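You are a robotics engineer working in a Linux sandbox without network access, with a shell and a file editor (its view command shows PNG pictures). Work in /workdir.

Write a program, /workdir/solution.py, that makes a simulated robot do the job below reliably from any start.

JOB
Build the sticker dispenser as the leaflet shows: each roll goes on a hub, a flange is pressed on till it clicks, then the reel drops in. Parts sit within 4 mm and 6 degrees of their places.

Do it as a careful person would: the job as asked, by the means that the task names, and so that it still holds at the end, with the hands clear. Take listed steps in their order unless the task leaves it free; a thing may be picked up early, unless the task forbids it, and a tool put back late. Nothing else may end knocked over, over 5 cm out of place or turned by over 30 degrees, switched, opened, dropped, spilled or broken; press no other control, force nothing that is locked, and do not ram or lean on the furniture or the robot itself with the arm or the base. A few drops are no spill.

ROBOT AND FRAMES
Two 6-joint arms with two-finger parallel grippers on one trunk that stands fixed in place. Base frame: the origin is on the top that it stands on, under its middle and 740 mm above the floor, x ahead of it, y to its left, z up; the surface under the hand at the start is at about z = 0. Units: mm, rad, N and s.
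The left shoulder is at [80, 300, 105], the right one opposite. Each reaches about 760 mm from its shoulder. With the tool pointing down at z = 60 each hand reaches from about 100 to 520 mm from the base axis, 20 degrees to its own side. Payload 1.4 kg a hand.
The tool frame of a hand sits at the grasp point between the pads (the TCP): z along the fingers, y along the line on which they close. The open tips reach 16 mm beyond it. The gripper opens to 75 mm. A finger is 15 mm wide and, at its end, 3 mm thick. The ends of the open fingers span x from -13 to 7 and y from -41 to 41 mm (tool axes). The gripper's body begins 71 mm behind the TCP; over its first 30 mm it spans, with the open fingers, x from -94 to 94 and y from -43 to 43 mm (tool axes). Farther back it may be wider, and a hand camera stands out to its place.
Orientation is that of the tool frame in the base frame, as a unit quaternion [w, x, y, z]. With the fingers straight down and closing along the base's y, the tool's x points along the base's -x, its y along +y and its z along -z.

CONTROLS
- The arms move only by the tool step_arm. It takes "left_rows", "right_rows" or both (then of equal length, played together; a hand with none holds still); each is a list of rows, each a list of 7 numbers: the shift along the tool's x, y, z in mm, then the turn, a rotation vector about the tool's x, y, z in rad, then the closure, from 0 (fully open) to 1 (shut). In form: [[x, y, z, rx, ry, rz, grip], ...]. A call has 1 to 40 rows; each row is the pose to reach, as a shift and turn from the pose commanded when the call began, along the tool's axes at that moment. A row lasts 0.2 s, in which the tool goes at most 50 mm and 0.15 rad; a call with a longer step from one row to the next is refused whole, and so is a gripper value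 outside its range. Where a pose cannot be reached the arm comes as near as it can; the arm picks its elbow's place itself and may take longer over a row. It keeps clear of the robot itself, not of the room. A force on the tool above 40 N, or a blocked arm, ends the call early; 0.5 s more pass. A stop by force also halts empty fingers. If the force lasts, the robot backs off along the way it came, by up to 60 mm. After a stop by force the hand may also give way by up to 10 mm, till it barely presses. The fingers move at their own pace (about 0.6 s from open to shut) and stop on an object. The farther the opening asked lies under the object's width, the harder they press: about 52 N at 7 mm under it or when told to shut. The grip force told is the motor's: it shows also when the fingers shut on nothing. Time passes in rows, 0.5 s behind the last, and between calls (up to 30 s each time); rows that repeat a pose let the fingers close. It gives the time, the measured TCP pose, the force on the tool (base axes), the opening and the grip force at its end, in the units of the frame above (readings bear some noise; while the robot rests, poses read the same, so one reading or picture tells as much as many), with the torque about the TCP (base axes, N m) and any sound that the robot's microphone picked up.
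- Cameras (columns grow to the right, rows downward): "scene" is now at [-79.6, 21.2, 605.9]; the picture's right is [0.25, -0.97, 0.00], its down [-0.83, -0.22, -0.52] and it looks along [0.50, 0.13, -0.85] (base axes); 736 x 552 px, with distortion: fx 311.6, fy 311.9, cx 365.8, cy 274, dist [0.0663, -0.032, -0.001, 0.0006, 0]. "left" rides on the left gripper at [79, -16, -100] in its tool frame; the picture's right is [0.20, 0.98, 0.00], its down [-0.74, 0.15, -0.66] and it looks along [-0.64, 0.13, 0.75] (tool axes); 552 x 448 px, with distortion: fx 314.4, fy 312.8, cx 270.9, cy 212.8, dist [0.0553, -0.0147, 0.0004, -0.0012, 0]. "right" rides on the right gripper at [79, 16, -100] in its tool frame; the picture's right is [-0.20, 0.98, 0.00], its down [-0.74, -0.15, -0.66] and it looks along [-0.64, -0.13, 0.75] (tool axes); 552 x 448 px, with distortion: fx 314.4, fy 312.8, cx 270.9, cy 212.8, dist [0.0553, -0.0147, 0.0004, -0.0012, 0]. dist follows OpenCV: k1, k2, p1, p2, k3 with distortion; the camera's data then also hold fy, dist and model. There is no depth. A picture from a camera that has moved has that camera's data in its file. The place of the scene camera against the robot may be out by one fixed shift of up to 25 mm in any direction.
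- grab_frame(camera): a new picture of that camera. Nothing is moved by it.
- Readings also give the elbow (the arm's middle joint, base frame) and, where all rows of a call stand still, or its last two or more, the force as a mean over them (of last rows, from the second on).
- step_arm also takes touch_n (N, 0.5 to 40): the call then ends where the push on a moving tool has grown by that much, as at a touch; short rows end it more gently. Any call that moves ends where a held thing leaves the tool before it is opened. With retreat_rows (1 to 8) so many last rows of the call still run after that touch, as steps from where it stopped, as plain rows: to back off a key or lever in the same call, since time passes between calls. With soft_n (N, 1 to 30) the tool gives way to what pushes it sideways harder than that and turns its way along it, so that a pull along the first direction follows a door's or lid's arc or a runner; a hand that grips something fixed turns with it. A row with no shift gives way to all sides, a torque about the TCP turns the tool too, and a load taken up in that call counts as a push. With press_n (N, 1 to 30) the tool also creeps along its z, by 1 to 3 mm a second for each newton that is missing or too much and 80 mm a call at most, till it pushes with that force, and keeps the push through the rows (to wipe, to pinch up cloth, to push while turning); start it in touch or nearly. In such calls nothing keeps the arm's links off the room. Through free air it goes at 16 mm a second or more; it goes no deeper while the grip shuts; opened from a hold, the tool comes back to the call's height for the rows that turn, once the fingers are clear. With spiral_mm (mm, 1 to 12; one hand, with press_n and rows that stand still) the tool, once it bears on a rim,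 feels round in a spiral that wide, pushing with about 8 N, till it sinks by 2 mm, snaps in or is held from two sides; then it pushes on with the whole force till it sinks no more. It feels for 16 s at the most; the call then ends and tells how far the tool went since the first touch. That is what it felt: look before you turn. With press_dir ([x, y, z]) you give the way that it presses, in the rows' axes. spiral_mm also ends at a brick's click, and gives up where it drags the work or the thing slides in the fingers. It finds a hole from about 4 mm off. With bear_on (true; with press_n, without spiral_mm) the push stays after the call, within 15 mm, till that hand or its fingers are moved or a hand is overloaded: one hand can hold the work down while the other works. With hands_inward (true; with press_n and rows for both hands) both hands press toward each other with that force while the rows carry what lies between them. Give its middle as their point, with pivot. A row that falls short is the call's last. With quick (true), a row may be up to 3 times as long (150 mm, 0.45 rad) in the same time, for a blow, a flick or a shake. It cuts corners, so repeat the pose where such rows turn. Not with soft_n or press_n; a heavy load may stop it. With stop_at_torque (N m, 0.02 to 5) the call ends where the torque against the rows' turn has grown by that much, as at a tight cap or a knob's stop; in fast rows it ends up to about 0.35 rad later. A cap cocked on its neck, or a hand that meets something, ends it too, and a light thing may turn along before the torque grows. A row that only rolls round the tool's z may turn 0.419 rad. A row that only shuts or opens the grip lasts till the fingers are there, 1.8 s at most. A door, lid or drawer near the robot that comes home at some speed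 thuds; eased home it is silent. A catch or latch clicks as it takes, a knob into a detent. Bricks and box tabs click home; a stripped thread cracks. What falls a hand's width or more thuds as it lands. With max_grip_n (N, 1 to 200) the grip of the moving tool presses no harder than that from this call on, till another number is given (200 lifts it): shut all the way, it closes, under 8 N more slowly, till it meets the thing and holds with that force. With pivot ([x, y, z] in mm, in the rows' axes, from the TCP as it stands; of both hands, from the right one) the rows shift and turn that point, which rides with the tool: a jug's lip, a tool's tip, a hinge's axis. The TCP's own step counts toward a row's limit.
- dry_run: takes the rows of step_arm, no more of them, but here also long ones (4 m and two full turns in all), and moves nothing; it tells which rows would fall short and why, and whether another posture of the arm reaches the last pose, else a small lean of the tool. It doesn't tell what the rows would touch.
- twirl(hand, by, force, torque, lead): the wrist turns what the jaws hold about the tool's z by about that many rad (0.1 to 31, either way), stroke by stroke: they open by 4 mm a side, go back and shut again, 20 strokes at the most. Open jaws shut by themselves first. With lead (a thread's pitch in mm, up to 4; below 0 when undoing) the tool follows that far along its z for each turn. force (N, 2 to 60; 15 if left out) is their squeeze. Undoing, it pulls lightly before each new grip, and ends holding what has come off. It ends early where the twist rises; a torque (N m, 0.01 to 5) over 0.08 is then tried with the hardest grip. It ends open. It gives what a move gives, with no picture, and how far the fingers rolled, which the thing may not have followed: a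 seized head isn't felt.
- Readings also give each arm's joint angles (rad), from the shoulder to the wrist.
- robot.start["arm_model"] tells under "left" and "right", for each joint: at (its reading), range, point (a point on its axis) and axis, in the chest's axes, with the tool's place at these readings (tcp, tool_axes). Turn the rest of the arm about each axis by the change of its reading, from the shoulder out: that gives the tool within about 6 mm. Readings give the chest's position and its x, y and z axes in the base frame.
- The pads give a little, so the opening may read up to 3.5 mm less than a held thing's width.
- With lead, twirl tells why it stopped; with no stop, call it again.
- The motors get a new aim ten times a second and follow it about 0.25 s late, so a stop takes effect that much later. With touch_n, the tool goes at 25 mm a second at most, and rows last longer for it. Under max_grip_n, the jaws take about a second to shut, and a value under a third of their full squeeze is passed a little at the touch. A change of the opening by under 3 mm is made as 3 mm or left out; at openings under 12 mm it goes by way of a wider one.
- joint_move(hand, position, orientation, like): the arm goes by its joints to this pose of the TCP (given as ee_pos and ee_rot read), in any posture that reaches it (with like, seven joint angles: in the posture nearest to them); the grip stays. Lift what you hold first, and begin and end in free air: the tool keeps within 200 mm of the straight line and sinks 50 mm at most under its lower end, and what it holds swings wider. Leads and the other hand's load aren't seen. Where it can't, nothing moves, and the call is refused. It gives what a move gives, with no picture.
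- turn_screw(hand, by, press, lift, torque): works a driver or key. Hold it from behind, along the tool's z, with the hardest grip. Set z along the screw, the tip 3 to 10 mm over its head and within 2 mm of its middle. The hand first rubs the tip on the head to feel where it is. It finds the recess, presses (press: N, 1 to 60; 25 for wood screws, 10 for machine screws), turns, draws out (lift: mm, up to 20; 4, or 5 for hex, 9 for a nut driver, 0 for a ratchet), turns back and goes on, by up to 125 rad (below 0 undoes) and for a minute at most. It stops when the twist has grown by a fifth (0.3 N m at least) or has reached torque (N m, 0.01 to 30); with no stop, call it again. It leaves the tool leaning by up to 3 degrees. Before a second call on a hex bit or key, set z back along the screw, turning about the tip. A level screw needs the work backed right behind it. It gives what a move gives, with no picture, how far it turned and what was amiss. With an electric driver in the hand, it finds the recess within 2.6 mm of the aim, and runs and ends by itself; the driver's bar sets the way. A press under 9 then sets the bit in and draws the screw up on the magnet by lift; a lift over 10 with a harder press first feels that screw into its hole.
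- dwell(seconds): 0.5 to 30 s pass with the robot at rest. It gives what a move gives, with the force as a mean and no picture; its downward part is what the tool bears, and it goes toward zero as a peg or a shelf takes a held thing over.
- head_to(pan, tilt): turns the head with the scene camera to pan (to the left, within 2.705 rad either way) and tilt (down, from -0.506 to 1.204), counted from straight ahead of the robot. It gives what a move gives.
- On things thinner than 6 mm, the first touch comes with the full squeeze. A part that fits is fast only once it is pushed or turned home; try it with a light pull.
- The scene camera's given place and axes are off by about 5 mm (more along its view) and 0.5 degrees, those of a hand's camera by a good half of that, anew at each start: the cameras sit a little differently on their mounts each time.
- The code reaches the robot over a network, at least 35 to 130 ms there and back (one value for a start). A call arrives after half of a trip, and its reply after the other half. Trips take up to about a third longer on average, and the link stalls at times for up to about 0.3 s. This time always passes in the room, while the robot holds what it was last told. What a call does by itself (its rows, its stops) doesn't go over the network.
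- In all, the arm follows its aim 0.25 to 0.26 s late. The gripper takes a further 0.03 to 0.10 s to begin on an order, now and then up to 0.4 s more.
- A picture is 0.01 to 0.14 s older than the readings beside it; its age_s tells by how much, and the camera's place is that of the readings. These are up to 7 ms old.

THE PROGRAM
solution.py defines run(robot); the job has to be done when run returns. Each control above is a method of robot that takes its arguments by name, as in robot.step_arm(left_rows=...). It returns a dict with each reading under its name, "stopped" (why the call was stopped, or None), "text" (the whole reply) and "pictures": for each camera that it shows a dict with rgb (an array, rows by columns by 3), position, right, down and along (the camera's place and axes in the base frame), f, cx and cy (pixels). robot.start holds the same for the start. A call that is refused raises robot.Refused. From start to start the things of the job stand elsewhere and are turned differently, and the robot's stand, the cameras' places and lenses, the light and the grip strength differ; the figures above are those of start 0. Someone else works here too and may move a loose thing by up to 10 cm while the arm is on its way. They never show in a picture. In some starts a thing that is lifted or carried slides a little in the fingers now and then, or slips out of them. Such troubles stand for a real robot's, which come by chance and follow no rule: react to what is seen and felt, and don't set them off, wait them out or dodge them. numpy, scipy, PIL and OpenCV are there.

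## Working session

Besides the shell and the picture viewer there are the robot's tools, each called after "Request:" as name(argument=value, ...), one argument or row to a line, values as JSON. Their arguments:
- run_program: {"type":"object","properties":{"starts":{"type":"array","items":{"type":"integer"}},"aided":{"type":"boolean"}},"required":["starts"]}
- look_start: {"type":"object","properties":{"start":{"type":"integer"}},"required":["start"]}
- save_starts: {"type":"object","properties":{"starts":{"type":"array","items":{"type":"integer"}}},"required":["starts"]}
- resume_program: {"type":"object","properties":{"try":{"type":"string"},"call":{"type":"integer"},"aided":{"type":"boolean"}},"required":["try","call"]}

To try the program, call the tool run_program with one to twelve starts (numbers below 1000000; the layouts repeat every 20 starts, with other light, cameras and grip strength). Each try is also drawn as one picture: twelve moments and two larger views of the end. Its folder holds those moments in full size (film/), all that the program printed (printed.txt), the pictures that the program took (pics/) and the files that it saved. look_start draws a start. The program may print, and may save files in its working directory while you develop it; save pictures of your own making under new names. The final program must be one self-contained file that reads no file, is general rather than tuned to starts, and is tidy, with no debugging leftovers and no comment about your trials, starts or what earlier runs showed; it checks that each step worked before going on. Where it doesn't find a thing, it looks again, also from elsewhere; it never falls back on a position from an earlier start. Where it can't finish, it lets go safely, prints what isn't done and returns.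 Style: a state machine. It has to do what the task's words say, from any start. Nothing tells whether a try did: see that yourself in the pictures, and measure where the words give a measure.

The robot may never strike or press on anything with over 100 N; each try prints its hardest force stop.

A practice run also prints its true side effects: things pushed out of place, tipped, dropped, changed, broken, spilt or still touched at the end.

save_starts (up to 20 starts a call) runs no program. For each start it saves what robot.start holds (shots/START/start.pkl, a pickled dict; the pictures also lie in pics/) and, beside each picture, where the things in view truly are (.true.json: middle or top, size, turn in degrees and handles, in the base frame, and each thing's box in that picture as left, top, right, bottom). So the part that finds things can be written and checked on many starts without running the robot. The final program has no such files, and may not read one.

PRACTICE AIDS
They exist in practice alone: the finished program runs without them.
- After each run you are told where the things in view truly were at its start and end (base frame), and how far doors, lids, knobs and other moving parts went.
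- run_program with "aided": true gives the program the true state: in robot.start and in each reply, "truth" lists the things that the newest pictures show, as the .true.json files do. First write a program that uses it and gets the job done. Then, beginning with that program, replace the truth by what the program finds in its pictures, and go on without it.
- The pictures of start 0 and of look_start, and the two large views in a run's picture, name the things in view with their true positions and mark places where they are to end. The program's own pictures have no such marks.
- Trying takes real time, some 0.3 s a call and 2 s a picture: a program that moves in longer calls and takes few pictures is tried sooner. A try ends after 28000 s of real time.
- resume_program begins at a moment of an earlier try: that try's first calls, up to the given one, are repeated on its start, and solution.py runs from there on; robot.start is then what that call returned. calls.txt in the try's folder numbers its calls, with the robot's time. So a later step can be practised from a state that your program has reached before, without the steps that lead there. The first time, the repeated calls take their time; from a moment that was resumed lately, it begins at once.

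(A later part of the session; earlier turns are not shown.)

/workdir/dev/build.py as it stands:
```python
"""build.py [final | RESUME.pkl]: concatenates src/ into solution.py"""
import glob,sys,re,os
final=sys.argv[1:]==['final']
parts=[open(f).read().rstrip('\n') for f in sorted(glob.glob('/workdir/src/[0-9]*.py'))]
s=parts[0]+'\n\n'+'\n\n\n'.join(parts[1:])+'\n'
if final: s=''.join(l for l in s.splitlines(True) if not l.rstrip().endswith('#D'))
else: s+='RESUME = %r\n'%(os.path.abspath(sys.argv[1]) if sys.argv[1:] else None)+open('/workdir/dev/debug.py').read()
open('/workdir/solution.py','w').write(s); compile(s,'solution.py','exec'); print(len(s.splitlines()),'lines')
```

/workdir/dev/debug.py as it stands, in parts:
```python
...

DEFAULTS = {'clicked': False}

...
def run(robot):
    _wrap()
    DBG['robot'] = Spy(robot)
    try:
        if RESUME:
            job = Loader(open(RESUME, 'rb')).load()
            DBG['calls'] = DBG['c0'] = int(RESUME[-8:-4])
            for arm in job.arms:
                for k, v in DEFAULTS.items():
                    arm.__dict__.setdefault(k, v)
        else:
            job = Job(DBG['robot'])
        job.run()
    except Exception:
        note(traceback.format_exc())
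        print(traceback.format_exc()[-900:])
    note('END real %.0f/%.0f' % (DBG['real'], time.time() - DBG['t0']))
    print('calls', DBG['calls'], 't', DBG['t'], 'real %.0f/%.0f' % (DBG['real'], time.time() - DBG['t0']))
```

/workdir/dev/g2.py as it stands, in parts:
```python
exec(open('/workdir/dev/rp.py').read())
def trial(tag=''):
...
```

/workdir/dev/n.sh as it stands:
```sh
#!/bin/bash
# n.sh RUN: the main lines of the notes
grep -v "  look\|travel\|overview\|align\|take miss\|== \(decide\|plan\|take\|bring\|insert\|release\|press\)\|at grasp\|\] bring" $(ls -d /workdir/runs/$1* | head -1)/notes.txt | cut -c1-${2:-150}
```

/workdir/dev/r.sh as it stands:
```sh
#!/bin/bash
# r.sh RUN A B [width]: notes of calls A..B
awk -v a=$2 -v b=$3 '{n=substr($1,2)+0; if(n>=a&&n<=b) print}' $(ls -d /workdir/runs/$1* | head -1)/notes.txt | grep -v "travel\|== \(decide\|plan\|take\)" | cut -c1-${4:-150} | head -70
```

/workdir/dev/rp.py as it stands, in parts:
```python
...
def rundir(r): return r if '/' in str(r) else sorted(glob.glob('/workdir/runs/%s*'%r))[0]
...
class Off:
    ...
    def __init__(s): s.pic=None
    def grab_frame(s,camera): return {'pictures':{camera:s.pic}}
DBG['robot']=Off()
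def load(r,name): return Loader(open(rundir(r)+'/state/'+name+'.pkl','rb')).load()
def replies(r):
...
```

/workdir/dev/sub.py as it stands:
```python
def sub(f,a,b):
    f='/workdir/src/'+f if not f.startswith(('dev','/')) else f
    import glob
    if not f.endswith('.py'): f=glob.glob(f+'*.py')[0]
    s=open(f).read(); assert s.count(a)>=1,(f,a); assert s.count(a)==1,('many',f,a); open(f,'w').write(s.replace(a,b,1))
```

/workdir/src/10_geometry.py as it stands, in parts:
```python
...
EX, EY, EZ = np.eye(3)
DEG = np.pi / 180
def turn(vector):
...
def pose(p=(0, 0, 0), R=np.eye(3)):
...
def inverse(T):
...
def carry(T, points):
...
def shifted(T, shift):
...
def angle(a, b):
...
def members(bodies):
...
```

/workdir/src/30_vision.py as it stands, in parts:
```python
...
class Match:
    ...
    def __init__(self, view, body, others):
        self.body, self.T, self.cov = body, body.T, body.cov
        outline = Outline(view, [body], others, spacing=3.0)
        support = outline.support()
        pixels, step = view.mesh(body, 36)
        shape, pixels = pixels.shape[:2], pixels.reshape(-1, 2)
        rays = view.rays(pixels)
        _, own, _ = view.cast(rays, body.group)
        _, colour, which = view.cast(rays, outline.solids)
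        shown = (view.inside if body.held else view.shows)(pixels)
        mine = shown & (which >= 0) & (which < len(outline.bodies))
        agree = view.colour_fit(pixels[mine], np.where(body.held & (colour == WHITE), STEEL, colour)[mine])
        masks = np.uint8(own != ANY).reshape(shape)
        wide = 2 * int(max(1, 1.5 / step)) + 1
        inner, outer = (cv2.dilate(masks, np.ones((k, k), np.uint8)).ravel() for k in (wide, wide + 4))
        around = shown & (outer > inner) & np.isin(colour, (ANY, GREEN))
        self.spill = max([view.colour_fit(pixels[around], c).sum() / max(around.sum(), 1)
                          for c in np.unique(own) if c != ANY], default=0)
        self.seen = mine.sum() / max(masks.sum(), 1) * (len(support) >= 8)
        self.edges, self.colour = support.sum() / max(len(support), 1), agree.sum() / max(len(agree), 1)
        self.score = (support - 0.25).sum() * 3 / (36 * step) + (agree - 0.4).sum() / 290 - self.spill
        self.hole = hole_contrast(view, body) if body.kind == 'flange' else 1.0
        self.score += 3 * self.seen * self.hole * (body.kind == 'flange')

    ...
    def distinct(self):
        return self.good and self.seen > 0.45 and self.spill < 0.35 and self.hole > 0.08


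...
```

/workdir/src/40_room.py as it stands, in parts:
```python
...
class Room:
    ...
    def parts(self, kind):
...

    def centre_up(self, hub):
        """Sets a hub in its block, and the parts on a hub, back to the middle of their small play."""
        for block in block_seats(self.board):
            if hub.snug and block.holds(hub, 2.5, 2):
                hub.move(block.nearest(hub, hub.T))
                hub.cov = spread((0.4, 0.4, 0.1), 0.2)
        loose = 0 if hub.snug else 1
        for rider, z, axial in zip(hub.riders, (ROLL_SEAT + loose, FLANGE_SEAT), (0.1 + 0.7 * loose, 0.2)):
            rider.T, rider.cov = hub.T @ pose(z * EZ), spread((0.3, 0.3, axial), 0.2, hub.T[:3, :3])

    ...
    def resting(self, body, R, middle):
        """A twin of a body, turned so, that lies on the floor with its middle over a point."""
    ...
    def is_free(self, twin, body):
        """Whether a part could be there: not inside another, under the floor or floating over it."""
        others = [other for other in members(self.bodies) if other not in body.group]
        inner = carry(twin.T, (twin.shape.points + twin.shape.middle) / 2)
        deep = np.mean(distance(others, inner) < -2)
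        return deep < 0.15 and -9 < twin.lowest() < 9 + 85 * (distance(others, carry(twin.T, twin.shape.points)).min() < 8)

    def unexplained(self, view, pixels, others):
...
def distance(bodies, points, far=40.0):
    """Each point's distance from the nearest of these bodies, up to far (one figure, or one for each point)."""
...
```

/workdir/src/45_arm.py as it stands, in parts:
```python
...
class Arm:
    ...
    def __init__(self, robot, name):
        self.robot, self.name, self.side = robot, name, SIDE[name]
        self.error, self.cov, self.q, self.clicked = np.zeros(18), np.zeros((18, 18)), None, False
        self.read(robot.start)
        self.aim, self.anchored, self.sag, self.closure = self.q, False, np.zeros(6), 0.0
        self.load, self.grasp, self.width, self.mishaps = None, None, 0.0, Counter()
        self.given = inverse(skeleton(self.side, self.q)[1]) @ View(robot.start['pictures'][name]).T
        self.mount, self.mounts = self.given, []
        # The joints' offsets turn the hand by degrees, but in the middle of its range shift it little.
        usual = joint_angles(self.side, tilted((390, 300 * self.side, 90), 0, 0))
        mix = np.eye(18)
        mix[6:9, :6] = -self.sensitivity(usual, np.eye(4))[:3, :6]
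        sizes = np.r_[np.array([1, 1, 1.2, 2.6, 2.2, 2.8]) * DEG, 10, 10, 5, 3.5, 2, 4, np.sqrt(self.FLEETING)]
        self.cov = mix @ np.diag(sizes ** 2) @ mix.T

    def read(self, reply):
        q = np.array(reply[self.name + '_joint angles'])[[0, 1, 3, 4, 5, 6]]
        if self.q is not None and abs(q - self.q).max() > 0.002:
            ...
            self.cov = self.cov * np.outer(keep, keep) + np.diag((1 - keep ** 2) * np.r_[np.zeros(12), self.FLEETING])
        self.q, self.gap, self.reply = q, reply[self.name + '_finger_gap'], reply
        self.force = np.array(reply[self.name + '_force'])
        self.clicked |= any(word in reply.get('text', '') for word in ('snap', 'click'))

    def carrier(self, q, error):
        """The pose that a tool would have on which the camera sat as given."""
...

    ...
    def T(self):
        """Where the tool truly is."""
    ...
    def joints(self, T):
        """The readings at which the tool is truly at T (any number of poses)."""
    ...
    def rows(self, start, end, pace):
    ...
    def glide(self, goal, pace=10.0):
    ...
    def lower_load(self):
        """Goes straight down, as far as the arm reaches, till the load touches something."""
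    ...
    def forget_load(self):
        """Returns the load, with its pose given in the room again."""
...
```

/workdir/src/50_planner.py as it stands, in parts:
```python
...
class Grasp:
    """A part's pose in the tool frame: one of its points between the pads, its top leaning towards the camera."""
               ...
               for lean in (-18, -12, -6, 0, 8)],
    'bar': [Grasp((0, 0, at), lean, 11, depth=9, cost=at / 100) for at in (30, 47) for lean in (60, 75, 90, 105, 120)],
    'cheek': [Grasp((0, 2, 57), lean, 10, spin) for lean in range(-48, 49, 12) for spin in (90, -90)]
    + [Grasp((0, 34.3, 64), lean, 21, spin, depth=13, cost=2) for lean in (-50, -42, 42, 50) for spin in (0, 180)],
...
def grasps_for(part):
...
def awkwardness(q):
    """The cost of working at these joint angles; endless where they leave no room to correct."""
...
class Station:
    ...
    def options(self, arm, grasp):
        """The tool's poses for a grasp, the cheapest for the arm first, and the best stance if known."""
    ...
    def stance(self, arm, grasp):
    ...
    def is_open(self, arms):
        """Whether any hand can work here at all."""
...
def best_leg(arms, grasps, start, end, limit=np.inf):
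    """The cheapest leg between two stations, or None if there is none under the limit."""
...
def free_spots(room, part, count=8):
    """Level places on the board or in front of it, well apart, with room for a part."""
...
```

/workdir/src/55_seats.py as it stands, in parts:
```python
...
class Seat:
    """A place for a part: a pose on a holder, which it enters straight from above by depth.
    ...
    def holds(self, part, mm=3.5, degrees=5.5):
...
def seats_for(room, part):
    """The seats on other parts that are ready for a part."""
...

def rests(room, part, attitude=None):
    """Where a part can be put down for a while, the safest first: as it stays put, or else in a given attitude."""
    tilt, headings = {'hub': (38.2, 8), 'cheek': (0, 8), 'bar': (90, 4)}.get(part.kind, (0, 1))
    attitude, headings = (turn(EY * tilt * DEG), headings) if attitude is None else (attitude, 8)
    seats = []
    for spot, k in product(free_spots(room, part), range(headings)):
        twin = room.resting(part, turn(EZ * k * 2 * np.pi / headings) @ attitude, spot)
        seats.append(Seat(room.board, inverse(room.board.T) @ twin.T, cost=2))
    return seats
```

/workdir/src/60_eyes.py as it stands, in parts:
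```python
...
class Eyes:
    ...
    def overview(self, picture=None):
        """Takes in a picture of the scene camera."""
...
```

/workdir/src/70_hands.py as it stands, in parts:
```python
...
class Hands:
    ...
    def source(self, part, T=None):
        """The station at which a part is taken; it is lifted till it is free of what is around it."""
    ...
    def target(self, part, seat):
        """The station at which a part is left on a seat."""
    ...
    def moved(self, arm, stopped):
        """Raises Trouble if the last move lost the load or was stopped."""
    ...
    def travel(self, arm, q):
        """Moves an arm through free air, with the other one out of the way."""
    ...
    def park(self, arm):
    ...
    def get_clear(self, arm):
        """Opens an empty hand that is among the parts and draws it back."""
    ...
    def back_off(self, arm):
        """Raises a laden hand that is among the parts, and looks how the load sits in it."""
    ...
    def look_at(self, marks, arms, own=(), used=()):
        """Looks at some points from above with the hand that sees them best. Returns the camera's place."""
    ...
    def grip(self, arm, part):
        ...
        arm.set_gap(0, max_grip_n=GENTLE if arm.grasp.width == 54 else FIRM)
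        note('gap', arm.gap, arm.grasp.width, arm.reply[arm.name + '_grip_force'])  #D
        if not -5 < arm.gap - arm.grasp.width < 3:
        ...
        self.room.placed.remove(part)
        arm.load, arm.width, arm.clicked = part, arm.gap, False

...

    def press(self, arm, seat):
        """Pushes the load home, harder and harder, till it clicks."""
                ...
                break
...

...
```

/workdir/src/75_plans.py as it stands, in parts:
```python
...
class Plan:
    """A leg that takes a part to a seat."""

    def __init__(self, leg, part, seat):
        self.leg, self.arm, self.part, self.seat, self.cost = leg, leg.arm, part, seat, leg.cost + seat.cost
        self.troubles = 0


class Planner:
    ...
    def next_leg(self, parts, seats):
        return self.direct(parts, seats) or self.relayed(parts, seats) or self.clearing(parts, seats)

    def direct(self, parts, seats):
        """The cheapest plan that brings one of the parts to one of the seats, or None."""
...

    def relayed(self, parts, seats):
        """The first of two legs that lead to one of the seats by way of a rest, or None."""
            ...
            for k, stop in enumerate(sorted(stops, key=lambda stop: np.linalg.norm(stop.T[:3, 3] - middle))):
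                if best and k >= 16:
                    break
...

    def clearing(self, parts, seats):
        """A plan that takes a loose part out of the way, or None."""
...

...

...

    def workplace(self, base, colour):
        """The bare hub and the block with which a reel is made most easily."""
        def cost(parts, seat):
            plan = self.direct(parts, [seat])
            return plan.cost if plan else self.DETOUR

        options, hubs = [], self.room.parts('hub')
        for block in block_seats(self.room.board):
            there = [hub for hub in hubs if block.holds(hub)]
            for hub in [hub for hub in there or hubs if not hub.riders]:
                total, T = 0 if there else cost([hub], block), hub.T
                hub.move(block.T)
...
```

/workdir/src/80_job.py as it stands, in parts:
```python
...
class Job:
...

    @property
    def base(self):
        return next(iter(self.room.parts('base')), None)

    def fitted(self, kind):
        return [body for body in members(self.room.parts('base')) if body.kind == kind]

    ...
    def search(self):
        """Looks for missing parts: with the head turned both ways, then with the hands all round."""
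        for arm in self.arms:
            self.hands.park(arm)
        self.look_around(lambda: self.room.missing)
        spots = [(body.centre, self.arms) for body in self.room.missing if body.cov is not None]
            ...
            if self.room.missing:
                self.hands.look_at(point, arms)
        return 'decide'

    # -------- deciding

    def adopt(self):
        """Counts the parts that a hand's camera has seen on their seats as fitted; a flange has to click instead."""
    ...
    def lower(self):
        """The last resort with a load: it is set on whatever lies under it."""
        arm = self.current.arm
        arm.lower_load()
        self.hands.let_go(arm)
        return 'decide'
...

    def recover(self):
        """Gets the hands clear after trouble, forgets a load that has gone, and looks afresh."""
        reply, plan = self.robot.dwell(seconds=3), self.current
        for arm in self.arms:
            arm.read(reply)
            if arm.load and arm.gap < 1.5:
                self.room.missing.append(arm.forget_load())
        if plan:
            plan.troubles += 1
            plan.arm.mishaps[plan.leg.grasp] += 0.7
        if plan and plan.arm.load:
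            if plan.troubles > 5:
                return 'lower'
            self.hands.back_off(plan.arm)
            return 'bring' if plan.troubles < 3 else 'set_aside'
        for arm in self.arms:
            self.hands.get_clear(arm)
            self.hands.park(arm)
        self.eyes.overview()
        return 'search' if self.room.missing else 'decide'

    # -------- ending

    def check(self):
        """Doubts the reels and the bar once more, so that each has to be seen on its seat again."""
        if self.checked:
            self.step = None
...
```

Request:
resume_program(
  try="017_start30",
  call=125,
  aided=true,
)

```text
start 30: the program ran to its end; ended at 554 s after 225 calls; force stops 0; side effects: none; picture: runs/024_start30/film.png
truly, at the start (base frame, mm): dispenser base middle [346.0, 24.0, 52.0], turned -173.0 degrees; side cheek middle [390.0, 280.0, 49.0], turned 180.0 degrees; reel hub middle [323.0, 253.0, 53.0], turned -2.0 degrees; yellow sticker roll middle [335.0, -232.0, 30.0], turned 155.0 degrees; side cheek middle [390.0, -120.0, 49.0], turned 180.0 degrees; reel hub middle [285.0, -105.0, 55.0], turned 90.0 degrees; red sticker roll middle [390.0, 412.0, 30.0], turned 76.0 degrees; peel bar middle [204.0, 80.0, 23.0], turned -90.0 degrees; reel flange middle [209.0, 306.0, 15.0], turned -88.0 degrees; reel flange middle [117.0, -133.0, 6.0], turned 87.0 degrees; yellow t-shirt middle [279.0, -478.0, 32.0], its own corners (two of the hem, then the upper outer ends) [[275.0, -399.0, 1.0], [283.0, -471.0, 1.0], [181.0, -527.0, 1.0], [356.0, -423.0, 1.0]], the middle of its top edge [257.0, -562.0, 5.0], 20% lying open; green work board middle [305.0, 80.0, 12.0], turned -90.0 degrees; sticker dispenser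 leaflet middle [576.0, 92.0, 133.0], turned -90.0 degrees; duster middle [232.0, 645.0, 20.0], its own corners [[291.0, 668.0, 1.0], [351.0, 613.0, 24.0], [156.0, 598.0, 1.0], [232.0, 745.0, 1.0]], 23% lying open
truly, at the end (base frame, mm): dispenser base middle [346.0, 24.0, 52.0], turned -173.0 degrees; side cheek middle [432.0, 35.0, 55.0], turned -173.0 degrees; reel hub middle [301.0, 1.0, 74.0], turned -83.0 degrees; yellow sticker roll middle [394.0, 12.0, 73.0], turned 98.0 degrees; side cheek middle [260.0, 13.0, 55.0], turned -173.0 degrees; reel hub middle [394.0, 12.0, 74.0], turned 98.0 degrees; red sticker roll middle [300.0, 1.0, 73.0], turned -83.0 degrees; peel bar middle [341.0, 54.0, 49.0], turned 7.0 degrees; reel flange middle [273.0, -3.0, 74.0], turned 97.0 degrees; reel flange middle [422.0, 16.0, 74.0], turned 98.0 degrees; duster middle [232.0, 645.0, 20.0], its own corners [[291.0, 668.0, 1.0], [351.0, 613.0, 24.0], [156.0, 598.0, 1.0], [232.0, 745.0, 1.0]], 23% lying open; yellow t-shirt middle [279.0, -478.0, 32.0], its own corners (two of the hem, then the upper outer ends) [[275.0, -399.0, 1.0], [283.0, -471.0, 1.0], [181.0, -527.0, 1.0], [356.0, -423.0, 1.0]], the middle of its top edge [257.0, -562.0, 5.0], 20% lying open
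Trouble with the yellow reel: the hub has slipped in the fingers.
Trouble with the yellow reel: the hub has slipped in the fingers.
Trouble with the yellow reel: the left arm was stopped: stopped in row 10 (left hand): the held thing left the tool; the commanded pose is now the measured one.
The dispenser is built.
calls 350 t 553.8 real 443/563
```

```bash
cd /workdir && dev/n.sh 024_start30 190 | grep -v "^\[[0-9]* [0-9]*s\] press" | head -60
```

```text
[126 0s] PLAN the yellow reel | hub [289.7 -89.5  54.9] right lean 54 cost 7.94 to [ 207.  -170.3   12. ] board
[136 215s] gap 53.0 54 22.7
[139 220s] REPLY step_arm stopped in row 3 (right hand): the held thing left the tool; the commanded pose is now the measured one stopped in row 3 (right hand): the held thing left the tool;
[139 220s] TROUBLE the hub has slipped in the fingers
[139 220s] == recover (31/102)
[145 232s] == search hub? (39/112)
[153 245s] PLAN the yellow reel | hub [288.6 -57.9  51.1] left lean 42 cost 14.0 to [ 312.  -208.1   12. ] board
[166 270s] gap 53.5 54 21.2
[169 275s] REPLY step_arm stopped in row 6 (left hand): the held thing left the tool; the commanded pose is now the measured one stopped in row 6 (left hand): the held thing left the tool; t
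[169 275s] TROUBLE the hub has slipped in the fingers
[169 275s] == recover (86/167)
[178 291s] REPLY step_arm stopped in row 10 (left hand): the held thing left the tool; the commanded pose is now the measured one stopped in row 10 (left hand): the held thing left the tool;
[178 291s] TROUBLE the left arm was stopped: stopped in row 10 (left hand): the held thing left the tool; the commanded pose is now the measured one
[178 291s] == recover (119/202)
[188 313s] PLAN the yellow reel | hub [ 296.1 -205.    37.3] right lean -90 cost 5.49 to [356.   22.9  73.7] base
[201 331s] gap 53.0 54 23.3
[217 352s] entered 0 14.56 of 24 [0.8 0.  1. ] spot [-0.3 -0.3  0. ] off [-0.6 -0.3  0. ]
[218 355s] seated 2.84 [2.2 0.1 2.9]
[221 358s] == verify (200/293)
[221 358s] left hub True False [2.8 4.5] true [-46.2  17.8  67.5] err [ 0.1 -0.3  0. ]
[222 358s] workplaces [28.7 24.2]
[222 358s] PLAN the hub for the red roll | hub [326.4 269.   53.1] left lean 0 cost 3.8 to [288.5 280.9  11. ] board
[228 376s] gap 22.8 24 58.5
[238 385s] entered 0 2.75 of 10 [0.6 0.3 0.4] spot [-0.4 -0.1  0. ] off [-0.6  0.1  0. ]
[239 387s] seated 0.63 [ 5.  -1.1  5.1]
[242 390s] == verify (229/327)
[242 390s] left hub True True true [  31.2 -246.6   45.5] err [ 2.   0.5 -0.7]
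[243 390s] PLAN the red roll | red [394.  429.6  29.1] left lean -12 cost 4.49 to [288.5 280.9  33. ] hub
[250 401s] gap 51.8 54 23.5
[259 411s] entered 0 59.43 of 66.0 [ 0.6 -1.8  0.8] spot [-0.4 -0.1  0. ] off [-0.4 -0.5  0. ]
[260 416s] seated -0.17 [ 0.9 -1.8  2.4]
[263 419s] == verify (265/365)
[263 419s] left red True False [1.7 0.7] true [  32.2 -246.8   44.5] err [ 1.3  0.9 -1. ]
[264 419s] PLAN the flange on the red roll | flange [212.2 321.7  15.1] left lean 0 cost 8.87 to [288.5 281.3  77. ] hub
[271 430s] gap 18.7 20 58.8
[281 442s] entered 0 15.51 of 22.0 [ 5.4 -0.3  1.7] spot [-0.4 -0.1  0. ] off [ 0.4 -0.2  0. ]
[282 444s] seated 0.99 [1.8 0.6 5.6]
[286 448s] REPLY step_arm None heard: snap
[290 454s] == verify (317/421)
[290 454s] left flange False False true [  32.2 -246.8   73.5] err [ 2.7  0.6 -0.7]
[291 454s] PLAN the red reel | hub [288.6 280.9  55. ] left lean 54 cost 7.43 to [350.1  21.7  73.7] base
[299 468s] gap 53.3 54 23.7
[315 491s] entered 0 15.03 of 24 [-1.8  2.2 -0.8] spot [-0.4 -0.1  0. ] off [-0.4  1.2  0. ]
[316 493s] seated -1.49 [-1.4  1.2 -0.9]
[319 496s] == verify (392/503)
[321 500s] left hub True True [0.8 0.1] true [47.5 17.3 64.5] err [ 0.3  0.1 -0.5]
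[322 500s] PLAN the bar | bar [208.4  95.4  23. ] left lean 75 cost 6.2 to [346.7  69.7  48.4] base
[327 511s] gap 10.8 11 59.0
[339 529s] entered 0 8.55 of 16 [1.2 0.6 1.2] spot [-0.4 -0.   0. ] off [-1.6  0.5  0. ]
[340 531s] seated 0.94 [ 0.6 -1.   3.7]
[343 534s] == verify (431/547)
[343 534s] left bar True True [0.4 0.2] true [  1.3 -30.4  39.5] err [ 1.  -0.1 -0. ]
[344 534s] == check (432/548)
[344 534s] == verify (432/548)
[346 541s] left hub True True [0.4 0.5] true [-46.2  17.8  64.5] err [ 0.6 -0.5 -0.1]
[348 548s] left hub True True [0.8 0.2] true [47.5 17.3 64.5] err [ 0.3  0.1 -0.5]
[348 548s] left bar True True [0.9 0.1] true [  1.3 -30.4  39.5] err [ 0.8  0.3 -0.3]
[349 548s] == check (441/561)
[349 548s] == finish (441/561)
[350 554s] END real 443/563
```

```bash
cd /workdir && cat > /tmp/a.py <<'E'
exec(open('/workdir/dev/rp.py').read())
rep=replies('024_start30')
for c in list(range(138,146))+list(range(168,182)):
    n,kw,r=rep[c-126]; h='right' if c<150 else 'left'; rows=kw.get(h+'_rows')
    if n!='grab_frame': print(c,n,len(rows) if rows else '',np.round(rows[-1],2) if rows else '','->',r.get(h+'_ee_pos'),r.get(h+'_finger_gap'),r.get(h+'_grip_force'),[l[:40] for l in r['text'].splitlines() if 'heard' in l or 'stopped' in l])
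    else: print(c,kw['camera'],[(t['name'][:9],t['centre'],t.get('tilt')) for t in r['truth'] if t['name'] in('reel hub','reel flange','yellow sticker roll') and t['centre'][1]<100])
E
python3 /tmp/a.py | cut -c1-220; ls runs/024_start30/film | head -14 | tr '\n' ' '; ls runs/024_start30/pics | grep png | head -24 | tr '\n' ' '
```

```text
138 right [('yellow st', [285.0, -105.0, 74.0], 1), ('reel hub', [285.0, -105.0, 73.0], 1), ('reel flan', [285.0, -105.0, 101.0], 1)]
139 step_arm 40 [  -1.3 -105.4  -53.3   -1.4    0.4    2.5    1. ] -> [282.4, -108.1, 97.2] 33.4 0.0 ['stopped in row 3 (right hand): the held ']
140 dwell   -> [282.7, -108.8, 97.6] 0.0 26.4 []
141 step_arm 2 [0.  0.  0.  0.  0.  0.  0.9] -> [282.7, -108.8, 97.6] 10.1 0.1 []
142 step_arm 6 [ -2.6  -1.  -26.6   0.   -0.    0.    0.9] -> [291.5, -127.5, 114.1] 10.1 0.0 []
143 step_arm 16 [ -61.9 -374.4 -319.6    0.1   -1.4    0.4    0.9] -> [119.7, -575.3, 238.4] 10.1 0.0 []
144 joint_move   -> [119.7, -575.4, 238.4] 10.1 0.0 []
145 scene [('yellow st', [281.0, -75.0, 52.0], 15), ('reel hub', [281.0, -74.0, 53.0], 15), ('reel flan', [282.0, -82.0, 80.0], 15)]
168 left [('yellow st', [280.0, -73.0, 70.0], 16), ('reel hub', [281.0, -73.0, 69.0], 16), ('reel flan', [282.0, -81.0, 96.0], 16)]
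169 step_arm 19 [ 65.4 126.9 -22.9  -0.7  -0.4  -0.4   1. ] -> [292.6, -118.1, 103.6] 30.0 0.3 ['stopped in row 6 (left hand): the held t']
170 dwell   -> [291.2, -115.8, 99.0] 1.9 24.6 []
171 step_arm 10 [ 12.    1.3 -22.2   0.   -0.   -0.    1. ] -> [289.9, -114.8, 119.7] 1.9 25.2 []
172 left [('yellow st', [294.0, -96.0, 74.0], 83), ('reel hub', [294.0, -96.0, 75.0], 83), ('reel flan', [297.0, -124.0, 78.0], 83)]
173 step_arm 7 [ 7.9 91.5 50.2 -0.4 -0.4 -0.1  1. ] -> [330.3, -202.0, 94.7] 1.9 24.7 []
174 joint_move   -> [329.7, -203.5, 95.2] 1.9 24.9 []
175 left [('yellow st', [318.0, -203.0, 45.0], 63), ('reel hub', [318.0, -204.0, 46.0], 63), ('reel flan', [321.0, -229.0, 59.0], 63)]
176 step_arm 3 [10.7  1.4  1.1  0.1 -0.  -0.2  1. ] -> [338.4, -201.8, 93.7] 1.9 24.9 []
177 left [('yellow st', [319.0, -201.0, 44.0], 69), ('reel hub', [320.0, -202.0, 45.0], 69), ('reel flan', [329.0, -226.0, 55.0], 69)]
178 step_arm 10 [ -1.7 -21.8  47.9   0.1  -0.    0.    1. ] -> [340.7, -203.7, 47.1] 0.0 45.6 ['stopped in row 10 (left hand): the held ']
179 dwell   -> [340.7, -203.7, 46.8] 0.0 45.6 []
180 step_arm 2 [0.  0.  0.  0.  0.  0.  0.9] -> [342.2, -206.7, 50.3] 10.1 0.1 []
181 step_arm 7 [ -0.4   4.7 -31.4  -0.    0.    0.    0.9] -> [338.2, -198.9, 73.7] 10.1 0.0 []
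00_140s.png 01_165s.png 02_199s.png 03_232s.png 04_240s.png 05_275s.png 06_309s.png 07_349s.png 08_391s.png 09_442s.png 10_529s.png 11_554s.png 154_right.png 155_scene.png 157_right.png 159_right.png 168_right.png 176_scene.png 178_scene.png 180_scene.png 181_scene.png 183_right.png 184_scene.png 188_left.png 190_left.png 192_left.png 200_left.png 205_left.png 208_left.png 210_left.png 219_scene.png 220_scene.png 222_right.png 223_scene.png 225_right.png 227_right.png 
```

```bash
cd /workdir && ls runs/017_start28/state | grep "job_.*017[0-9]" | tr '\n' ' '; python3 dev/build.py runs/017_start28/state/job_decide0173.pkl
```

```text
job_decide0173.pkl job_plan0174.pkl job_release0170.pkl job_take0174.pkl job_verify0173.pkl 2519 lines
```

Request:
resume_program(
  try="017_start28",
  call=173,
  aided=true,
)

```text
start 28: the program ran to its end; ended at 400 s after 70 calls; force stops 1, the hardest at 40 N; side effects: none; picture: runs/025_start28/film.png
truly, at the start (base frame, mm): dispenser base middle [375.0, 30.0, 52.0], turned -90.0 degrees; side cheek middle [440.0, 230.0, 49.0], turned 180.0 degrees; reel hub middle [428.0, 171.0, 28.0], turned -175.0 degrees; yellow sticker roll middle [362.0, -292.0, 30.0], turned -112.0 degrees; side cheek middle [440.0, -170.0, 49.0], turned 180.0 degrees; reel hub middle [411.0, -144.0, 44.0], turned 93.0 degrees; red sticker roll middle [402.0, 346.0, 30.0], turned -128.0 degrees; peel bar middle [254.0, 30.0, 23.0], turned -90.0 degrees; reel flange middle [196.0, 260.0, 11.0], turned 98.0 degrees; reel flange middle [213.0, -189.0, 15.0], turned 63.0 degrees; yellow t-shirt middle [329.0, -528.0, 32.0], its own corners (two of the hem, then the upper outer ends) [[325.0, -449.0, 1.0], [333.0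, -521.0, 1.0], [231.0, -577.0, 1.0], [406.0, -473.0, 1.0]], the middle of its top edge [307.0, -612.0, 5.0], 20% lying open; green work board middle [355.0, 30.0, 12.0], turned -90.0 degrees; sticker dispenser leaflet middle [631.0, 86.0, 133.0], turned -90.0 degrees; duster middle [282.0, 595.0, 20.0], its own corners [[341.0, 618.0, 1.0], [401.0, 563.0, 24.0], [206.0, 548.0, 1.0], [282.0, 695.0, 1.0]], 23% lying open
truly, at the end (base frame, mm): dispenser base middle [375.0, 30.0, 52.0], turned -90.0 degrees; side cheek middle [375.0, 117.0, 55.0], turned -90.0 degrees; reel hub middle [428.0, 170.0, 28.0], turned -175.0 degrees; yellow sticker roll middle [392.0, 76.0, 73.0], turned 0.0 degrees; side cheek middle [375.0, -57.0, 55.0], turned -90.0 degrees; reel hub middle [392.0, 77.0, 74.0], turned -180.0 degrees; red sticker roll middle [402.0, 346.0, 30.0], turned -128.0 degrees; peel bar middle [254.0, 30.0, 23.0], turned -90.0 degrees; reel flange middle [196.0, 260.0, 11.0], turned 98.0 degrees; reel flange middle [392.0, 105.0, 74.0], turned 0.0 degrees; duster middle [282.0, 595.0, 20.0], its own corners [[341.0, 618.0, 1.0], [401.0, 563.0, 24.0], [206.0, 548.0, 1.0], [282.0, 695.0, 1.0]], 23% lying open; yellow t-shirt middle [329.0, -528.0, 32.0], its own corners (two of the hem, then the upper outer ends) [[325.0, -449.0, 1.0], [333.0, -521.0, 1.0], [231.0, -577.0, 1.0], [406.0, -473.0, 1.0]], the middle of its top edge [307.0, -612.0, 5.0], 20% lying open
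Trouble with the hub for the red roll: no way is found.
Trouble with the hub for the red roll: no way is found.
Trouble with the hub for the red roll: no way is found.
Trouble with the hub for the red roll: no way is found.
Trouble with the hub for the red roll: no way is found.
Not done: the hub for the red roll and the steps after it.
calls 243 t 400.1 real 150/413
```

```bash
cd /workdir && dev/r.sh 025_start28 183 215 170 | grep -v "overview\|take miss\|align" | head -24; cat > /tmp/a.py <<'E'
exec(open('/workdir/dev/rp.py').read())
f=sorted(glob.glob(rundir('025_start28')+'/state/job_plan*'))[-3]; print(f)
job=load('025_start28',os.path.basename(f)[:-4])
for b in job.room.placed: print(b.kind,b.centre,b.axis*100,b.inspected)
print(job.step,[s.T[:3,3] for s in job.seats])
part=job.parts[0]; src=job.hands.source(part); print('rise',src.rise)
for arm in job.arms: print(arm.name,[(g.lean,round(src.options(arm,g)[1][0],1),round(src.stance(arm,g).cost,1)) for g in grasps_for(part) if src.options(arm,g)[1][0]<99])
E
python3 /tmp/a.py | sed 's/np.float64//g'; ls runs/025_start28/pics | grep "left.png" | tail -3
```

```text
[186 287s] at grasp [ 0.4  1.1 -3.5]
[187 289s] gap 52.3 54 24.8
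[189 292s]   look 5 l [-1.1 -0.4 -2.1] [ 0.4 -0.1 -0.6] hbB hub[0.2 0.3 2.5]
[189 292s] == bring (30/262)
[191 300s]   look 6 l [-1.7 -2.4  1.1] [0.1 0.3 0.1] hbB hub[ 0.2 -0.5  1. ]
[191 300s] bring [0.6 0.5 0.9] [0.2 0.  0.8]
[193 302s]   look 7 l [ 0.3 -0.2  0.2] [-0.  -0.1  0.1] hbB hub[ 0.2  0.6 -0.4]
[193 302s] == insert (57/291)
[197 306s]   look 8 l [-0.5 -0.4 -0.4] [0.  0.1 0. ] hbB
[201 309s]   look 9 l [0.1 0.3 0.4] [ 0.  -0.   0.1] hbB
[205 312s]   look 10 l [-0.1 -0.3  0.1] [0.1 0.  0.1] hbB
[207 315s]   look 11 l [ 0.2 -0.1  0.7] [-0.  -0.1  0. ] hbB
[207 315s] entered 0 16.41 of 24 [-0.4  0.2  0.2] spot [-0.1  0.4  0. ] off [-0.4 -0.   0. ]
[208 317s] seated -1.66 [2.1 0.3 2.8]
[208 317s] == release (91/327)
[211 321s]   look 12 l [-0.6 -0.7  0.1] [ 0.   0.1 -0. ] bB
[211 321s] == verify (96/333)
[213 323s]   look 13 l [0.8 0.1 0.9] [-0.3 -0.2  0. ] bh hub*[ 0.8 -0.   0. ]
[213 323s] left hub True True [0.8 0.2] true [-47.   17.   64.5] err [-0.3 -0.3 -0.3]
[214 323s] workplaces [53.9 55.2]
[214 323s] TROUBLE no way is found
[214 323s] == recover (99/339)
/workdir/runs/025_start28/state/job_plan0235.pkl
base [388.2  37.9  51.5] [ -0.   -0.1 100. ] False
bar [266.7  36.9  22.9] [   0.3 -100.    -0.1] False
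flange [207.3 263.9   9. ] [ 22.4  -3.8 -97.4] False
hub [440.1 177.9  28.1] [ 88.5 -29.7 -35.8] True
red [414.4 354.3  29.2] [ -1.8  -1.2 100. ] True
the hub for the red roll [array([ 348.8, -147.7,   11. ])]
rise 24
left [(-120, (0.0), (2.9)), (-108, (1.9), (5.2))]
right [(-120, (0.6), inf), (-108, (0.6), inf), (-96, (0.6), inf), (72, (3.3), inf), (84, (1.4), inf), (96, (1.0), inf), (108, (0.6), inf), (120, (0.5), inf)]
260_left.png
267_left.png
274_left.png
```

```bash
cd /workdir && cat > /tmp/e.py <<'E'
exec(open('/workdir/dev/sub.py').read())
s=open('/workdir/src/55_seats.py').read()
a=s.index('def rests(')
open('/workdir/src/55_seats.py','w').write(s[:a]+'''def rests(room, part, attitude=None):
    """Where a part can be put down for a while, the safest first: as it stays put, or else in a given attitude."""
    lying = (110.5, 92, 90)[len(part.riders)]
    tilts, headings = {'hub': ((38.2, lying), 8), 'cheek': ((0,), 8), 'bar': ((90,), 4)}.get(part.kind, ((0,), 1))
    attitudes, headings = ([turn(EY * tilt * DEG) for tilt in tilts], headings) if attitude is None else ([attitude], 8)
    seats = []
    for spot, (rank, R), k in product(free_spots(room, part), enumerate(attitudes), range(headings)):
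        twin = room.resting(part, turn(EZ * k * 2 * np.pi / headings) @ R, spot)
        seats.append(Seat(room.board, inverse(room.board.T) @ twin.T, cost=2 + rank))
    return seats
''')
sub('75','if best and k >= 16:','if best and k >= 32:')
E
python3 /tmp/e.py; python3 dev/build.py; cat > /tmp/a.py <<'E'
exec(open('/workdir/dev/rp.py').read())
job=load('025_start28','job_plan0214'); t=time.time()
p=job.planner.next_leg(job.parts,job.seats); print(time.time()-t,p and (p.arm.name,p.leg.grasp.lean,p.cost,p.seat.T[:3,3],p.seat.T[:3,2]*100))
E
python3 /tmp/a.py
```

```text
2520 lines
3.7868270874023438 None
```

```bash
cd /workdir && cat > /tmp/a.py <<'E'
exec(open('/workdir/dev/rp.py').read())
job=load('025_start28','job_plan0214'); part=job.parts[0]; H=job.hands
print(part.centre,part.axis*100,job.seats[0].T[:3,3]); src=H.source(part); tg=H.target(part,job.seats[0])
print('open',src.is_open(job.arms),tg.is_open(job.arms),tg.blocked)
for arm in job.arms: print(arm.name,'src',[(g.lean) for g in grasps_for(part) if src.stance(arm,g).cost<99],'tgt',[(g.lean) for g in grasps_for(part) if tg.stance(arm,g).cost<99])
print([s.round().tolist() for s in free_spots(job.room,part)])
o=[]
for stop in rests(job.room,part):
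    a=best_leg(job.arms,grasps_for(part),src,H.target(part,stop))
    if a:
        on=H.source(part,stop.T); o.append((stop.T[:2,3].round().tolist(),int(angle(stop.T[:3,2],EZ)/DEG),[(arm.name[0],[g.lean for g in grasps_for(part) if on.stance(arm,g).cost<99]) for arm in job.arms]))
print(len(o)); print(*o[:6],sep='\n')
E
python3 /tmp/a.py
```

```text
[439.9 178.1  28.2] [ 88.6 -30.3 -35.2] [ 348.8 -147.7   11. ]
open True True False
left src [-120, -108] tgt [-60, -48, -36, -24, 24, 36, 48]
right src [] tgt [-60, -48, -36, -24, -12, 0, 12, 24, 36, 48, 60]
[[284.0, -248.0, 9.0], [389.0, -247.0, 9.0], [317.0, 322.0, 9.0], [168.0, 66.0, 0.0], [168.0, -54.0, 0.0]]
18
([275.0, 322.0], 110, [('l', [-120, -108, -96]), ('r', [])])
([287.0, 293.0], 110, [('l', [-120, -108, -96]), ('r', [])])
([317.0, 281.0], 110, [('l', [-120, -108, -96, -84, -72, 84, 96, 108]), ('r', [])])
([346.0, 293.0], 110, [('l', [-108, -96, -84, -72, 60, 72, 84, 96, 108]), ('r', [])])
([317.0, 363.0], 110, [('l', [-120, -108, -96, -84, -72, 72, 84, 96, 108]), ('r', [])])
([287.0, 351.0], 110, [('l', [-120, -108, -96, -84]), ('r', [])])
```

```bash
cd /workdir && cat > /tmp/e.py <<'E'
exec(open('/workdir/dev/sub.py').read())
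s=open('/workdir/src/75_plans.py').read()
a=s.index('    def relayed('); b=s.index('    def clearing(')
s=s[:a]+'''    def relayed(self, parts, seats, twice=False):
        """The first of the legs that lead to one of the seats by way of a rest, or of two rests; or None."""
        best = None
        for part in parts:
            def leg(start, end, spent=0.0):
                return best_leg(self.arms, grasps_for(part), start, end, best.cost - spent if best else np.inf)

            source, targets = self.hands.source(part), [self.hands.target(part, seat) for seat in seats]
            targets = [target for target in targets if target.is_open(self.arms)]
            stops = rests(self.room, part) if targets and source.is_open(self.arms) else []
            middle = (part.centre + seats[0].T[:3, 3]) / 2
            stops.sort(key=lambda stop: np.linalg.norm(stop.T[:3, 3] - middle))
            if twice:
                targets = [self.hands.target(part, stop) for stop in stops
                           if any(leg(self.hands.source(part, stop.T), target) for target in targets)]
            for k, stop in enumerate(stops):
                if best and k >= 32:
                    break
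                first = leg(source, self.hands.target(part, stop), 4)
                onward = first and self.hands.source(part, stop.T)
                for target in targets if first else ():
                    second = leg(onward, target, first.cost + stop.cost)
                    best = Plan(first, part, stop, second.cost) if second else best
        return best

'''+s[b:]
open('/workdir/src/75_plans.py','w').write(s)
sub('75','''    """A leg that takes a part to a seat."""

    def __init__(self, leg, part, seat):
        self.leg, self.arm, self.part, self.seat, self.cost = leg, leg.arm, part, seat, leg.cost + seat.cost
        self.troubles = 0
''','''    """A leg that takes a part to a seat. Its cost includes that of the way on from there."""

    def __init__(self, leg, part, seat, onward=0.0):
        self.leg, self.arm, self.part, self.seat = leg, leg.arm, part, seat
        self.cost, self.troubles = leg.cost + seat.cost + onward, 0
''')
sub('75','''        return self.direct(parts, seats) or self.relayed(parts, seats) or self.clearing(parts, seats)
''','''        return (self.direct(parts, seats) or self.relayed(parts, seats)
                or self.relayed(parts, seats, twice=True) or self.clearing(parts, seats))
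''')
sub('75','''        def cost(parts, seat):
            plan = self.direct(parts, [seat])
            return plan.cost if plan else self.DETOUR
''','''        def cost(parts, seat):
            plan = self.direct(parts, [seat])
            return plan.cost if plan else self.DETOUR

        def setting_up(hub, block):
            plan = self.direct([hub], [block]) or self.relayed([hub], [block])
            return plan.cost if plan else 2 * self.DETOUR
''')
sub('75',"0 if there else cost([hub], block), hub.T","0 if there else setting_up(hub, block), hub.T")
E
python3 /tmp/e.py; python3 dev/build.py; cat > /tmp/a.py <<'E'
exec(open('/workdir/dev/rp.py').read())
job=load('025_start28','job_plan0214'); t=time.time()
p=job.planner.next_leg(job.parts,job.seats); print(time.time()-t,p and (p.arm.name,p.leg.grasp.lean,p.cost,p.seat.T[:3,3],p.seat.T[:3,2]*100))
t=time.time(); print(job.planner.workplace(job.base,'red')[1].T[:3,3],time.time()-t)
E
python3 /tmp/a.py
```

```text
2531 lines
5.597599744796753 ('left', -120, np.float64(15.187040195314982), array([168.4, -12.3,  34.8]), array([ -0. , -93.7, -35. ]))
workplaces [73.9 58.5]
[347.1 222.3  11. ] 3.2605228424072266
```

```bash
cd /workdir && cat > /tmp/e.py <<'E'
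exec(open('/workdir/dev/sub.py').read())
sub('50',"""    'bar': [Grasp((0, 0, at), lean, 11, depth=9, cost=at / 100) for at in (30, 47) for lean in (60, 75, 90, 105, 120)],
""","""    'bar': [Grasp((0, 0, at), lean, 11, depth=depth, cost=at / 40 + depth / 4)
            for at, depth in ((30, 5), (47, 5), (30, 9.5), (47, 9.5)) for lean in (60, 75, 90, 105, 120)],
""")
sub('45',"""        self.clicked |= any(word in reply.get('text', '') for word in ('snap', 'click'))
""","""        self.heard.update(sound for sound in ('snap', 'click', 'pop') if sound in reply.get('text', ''))
""")
sub('45',"self.error, self.cov, self.q, self.clicked = np.zeros(18), np.zeros((18, 18)), None, False","self.error, self.cov, self.q, self.heard = np.zeros(18), np.zeros((18, 18)), None, set()")
sub('45','''    def carrier(self, q, error):''','''    @property
    def clicked(self):
        return bool(self.heard & {'snap', 'click'})

    def carrier(self, q, error):''')
sub('70',"arm.load, arm.width, arm.clicked = part, arm.gap, False","arm.load, arm.width, arm.heard = part, arm.gap, set()")
sub('dev/debug.py',"DEFAULTS = {'clicked': False}","DEFAULTS = {'heard': set()}")
sub('dev/debug.py',"arm.__dict__.setdefault(k, v)","arm.__dict__.setdefault(k, copy(v))")
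sub('40','''    def centre_up(self, hub):''','''    def shed(self, hub):
        """Counts the outermost part on a hub as missing."""
        part = hub.riders.pop()
        part.held = part.inspected = False
        self.missing.append(part)

    def centre_up(self, hub):''')
sub('40','''        others = [other for other in members(self.bodies) if other not in body.group]
        inner = carry(twin.T, (twin.shape.points + twin.shape.middle) / 2)
        deep = np.mean(distance(others, inner) < -2)
''','''        others = [other for other in members(self.bodies) if other not in body.group]
        threaded = [seat.holder for seat in seats_for(self, body) if seat.holder.kind == 'hub' and seat.holds(twin, 25, 8)]
        inner = carry(twin.T, (twin.shape.points + twin.shape.middle) / 2)
        deep = np.mean(distance([other for other in others if other not in threaded], inner) < -2)
''')
sub('30','''        self.hole = hole''','''        self.weakest = min([agree[which[mine] == k].mean() for k in range(len(outline.bodies))
                            if body.riders and (which[mine] == k).sum() > 25], default=1)
        self.hole = hole''')
sub('30',"return self.good and self.seen > 0.45 and self.spill < 0.35 and self.hole > 0.08","return self.good and self.seen > 0.45 and self.spill < 0.35 and self.hole > 0.08 and self.weakest > 0.3")
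s=open('/workdir/src/80_job.py').read()
a=s.index('    def recover('); b=s.index('    # -------- ending')
s=s[:a]+'''    def recover(self):
        """Gets the hands clear after trouble, forgets a load that has gone, and looks afresh."""
        reply, plan = self.robot.dwell(seconds=3), self.current
        for arm in self.arms:
            arm.read(reply)
        if plan:
            plan.troubles += 1
            plan.arm.mishaps[plan.leg.grasp] += 0.7
        if plan and plan.arm.load:
            arm = plan.arm
            if 'pop' in arm.heard and len(arm.load.riders) == 2:
                self.room.shed(arm.load)
            if arm.gap < 1.2:
                self.room.missing.append(arm.forget_load())
            elif plan.troubles > 5 or abs(arm.gap - arm.grasp.width) > 6:
                return 'lower'
            else:
                self.hands.back_off(arm)
                return 'bring' if plan.troubles < 3 else 'set_aside'
        for arm in self.arms:
            self.hands.get_clear(arm)
            self.hands.park(arm)
        self.eyes.overview()
        return 'search' if self.room.missing else 'decide'

'''+s[b:]
open('/workdir/src/80_job.py','w').write(s)
sub('80','''        """The last resort with a load: it is set on whatever lies under it."""
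        arm = self.current.arm
        arm.lower_load()
''','''        """The last resort with a load: however it is held, it is set down over a free place or where it is."""
        arm = self.current.arm
        if self.current.troubles < 8:
            self.hands.move_over_free_place(arm)
        arm.lower_load()
''')
sub('80','''                self.hands.look_at(point, arms)
        return 'decide'
''','''                self.hands.look_at(point, arms)
        for hub in [body for body in self.room.missing if body.riders]:
            while hub.riders:
                self.room.shed(hub)
        return 'decide'
''')
sub('80','''        """Looks for missing parts: with the head turned both ways, then with the hands all round."""''',
'''        """Looks for missing parts: with the head turned both ways, then with the hands all round.

        A hub that is nowhere to be seen with its roll on has lost it.
        """''')
sub('70','''    def press(self, arm, seat):''','''    def move_over_free_place(self, arm):
        """Takes a load that may hang anyhow to above the nearest free place that is in reach."""
        arm.width, here = arm.gap, arm.T[:3, 3]
        for spot in sorted(free_spots(self.room, arm.load), key=lambda spot: np.linalg.norm(spot - here)):
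            above, below = (arm.joints(pose((*spot[:2], z), arm.T[:3, :3])) for z in (max(here[2], 150), 70))
            if awkwardness(above) + awkwardness(below) < np.inf:
                self.moved(arm, arm.glide(shifted(arm.T, EZ * max(150 - here[2], 0)), 6))
                return self.travel(arm, above)

    def press(self, arm, seat):''')
E
python3 /tmp/e.py; python3 dev/build.py
```

```text
2566 lines
```

```bash
cd /workdir && python3 dev/build.py && wc -l solution.py src/* && ls runs | tail -5
```

```text
2566 lines
  2566 solution.py
    12 src/00_head.py
   256 src/10_geometry.py
    64 src/20_parts.py
    58 src/25_gripper.py
   341 src/30_vision.py
    76 src/35_kinematics.py
   280 src/40_room.py
   202 src/45_arm.py
   272 src/50_planner.py
    87 src/55_seats.py
   136 src/60_eyes.py
   241 src/70_hands.py
   102 src/75_plans.py
   283 src/80_job.py
  4976 total
021_start30
022_start34
023_start30
024_start30
025_start28
```

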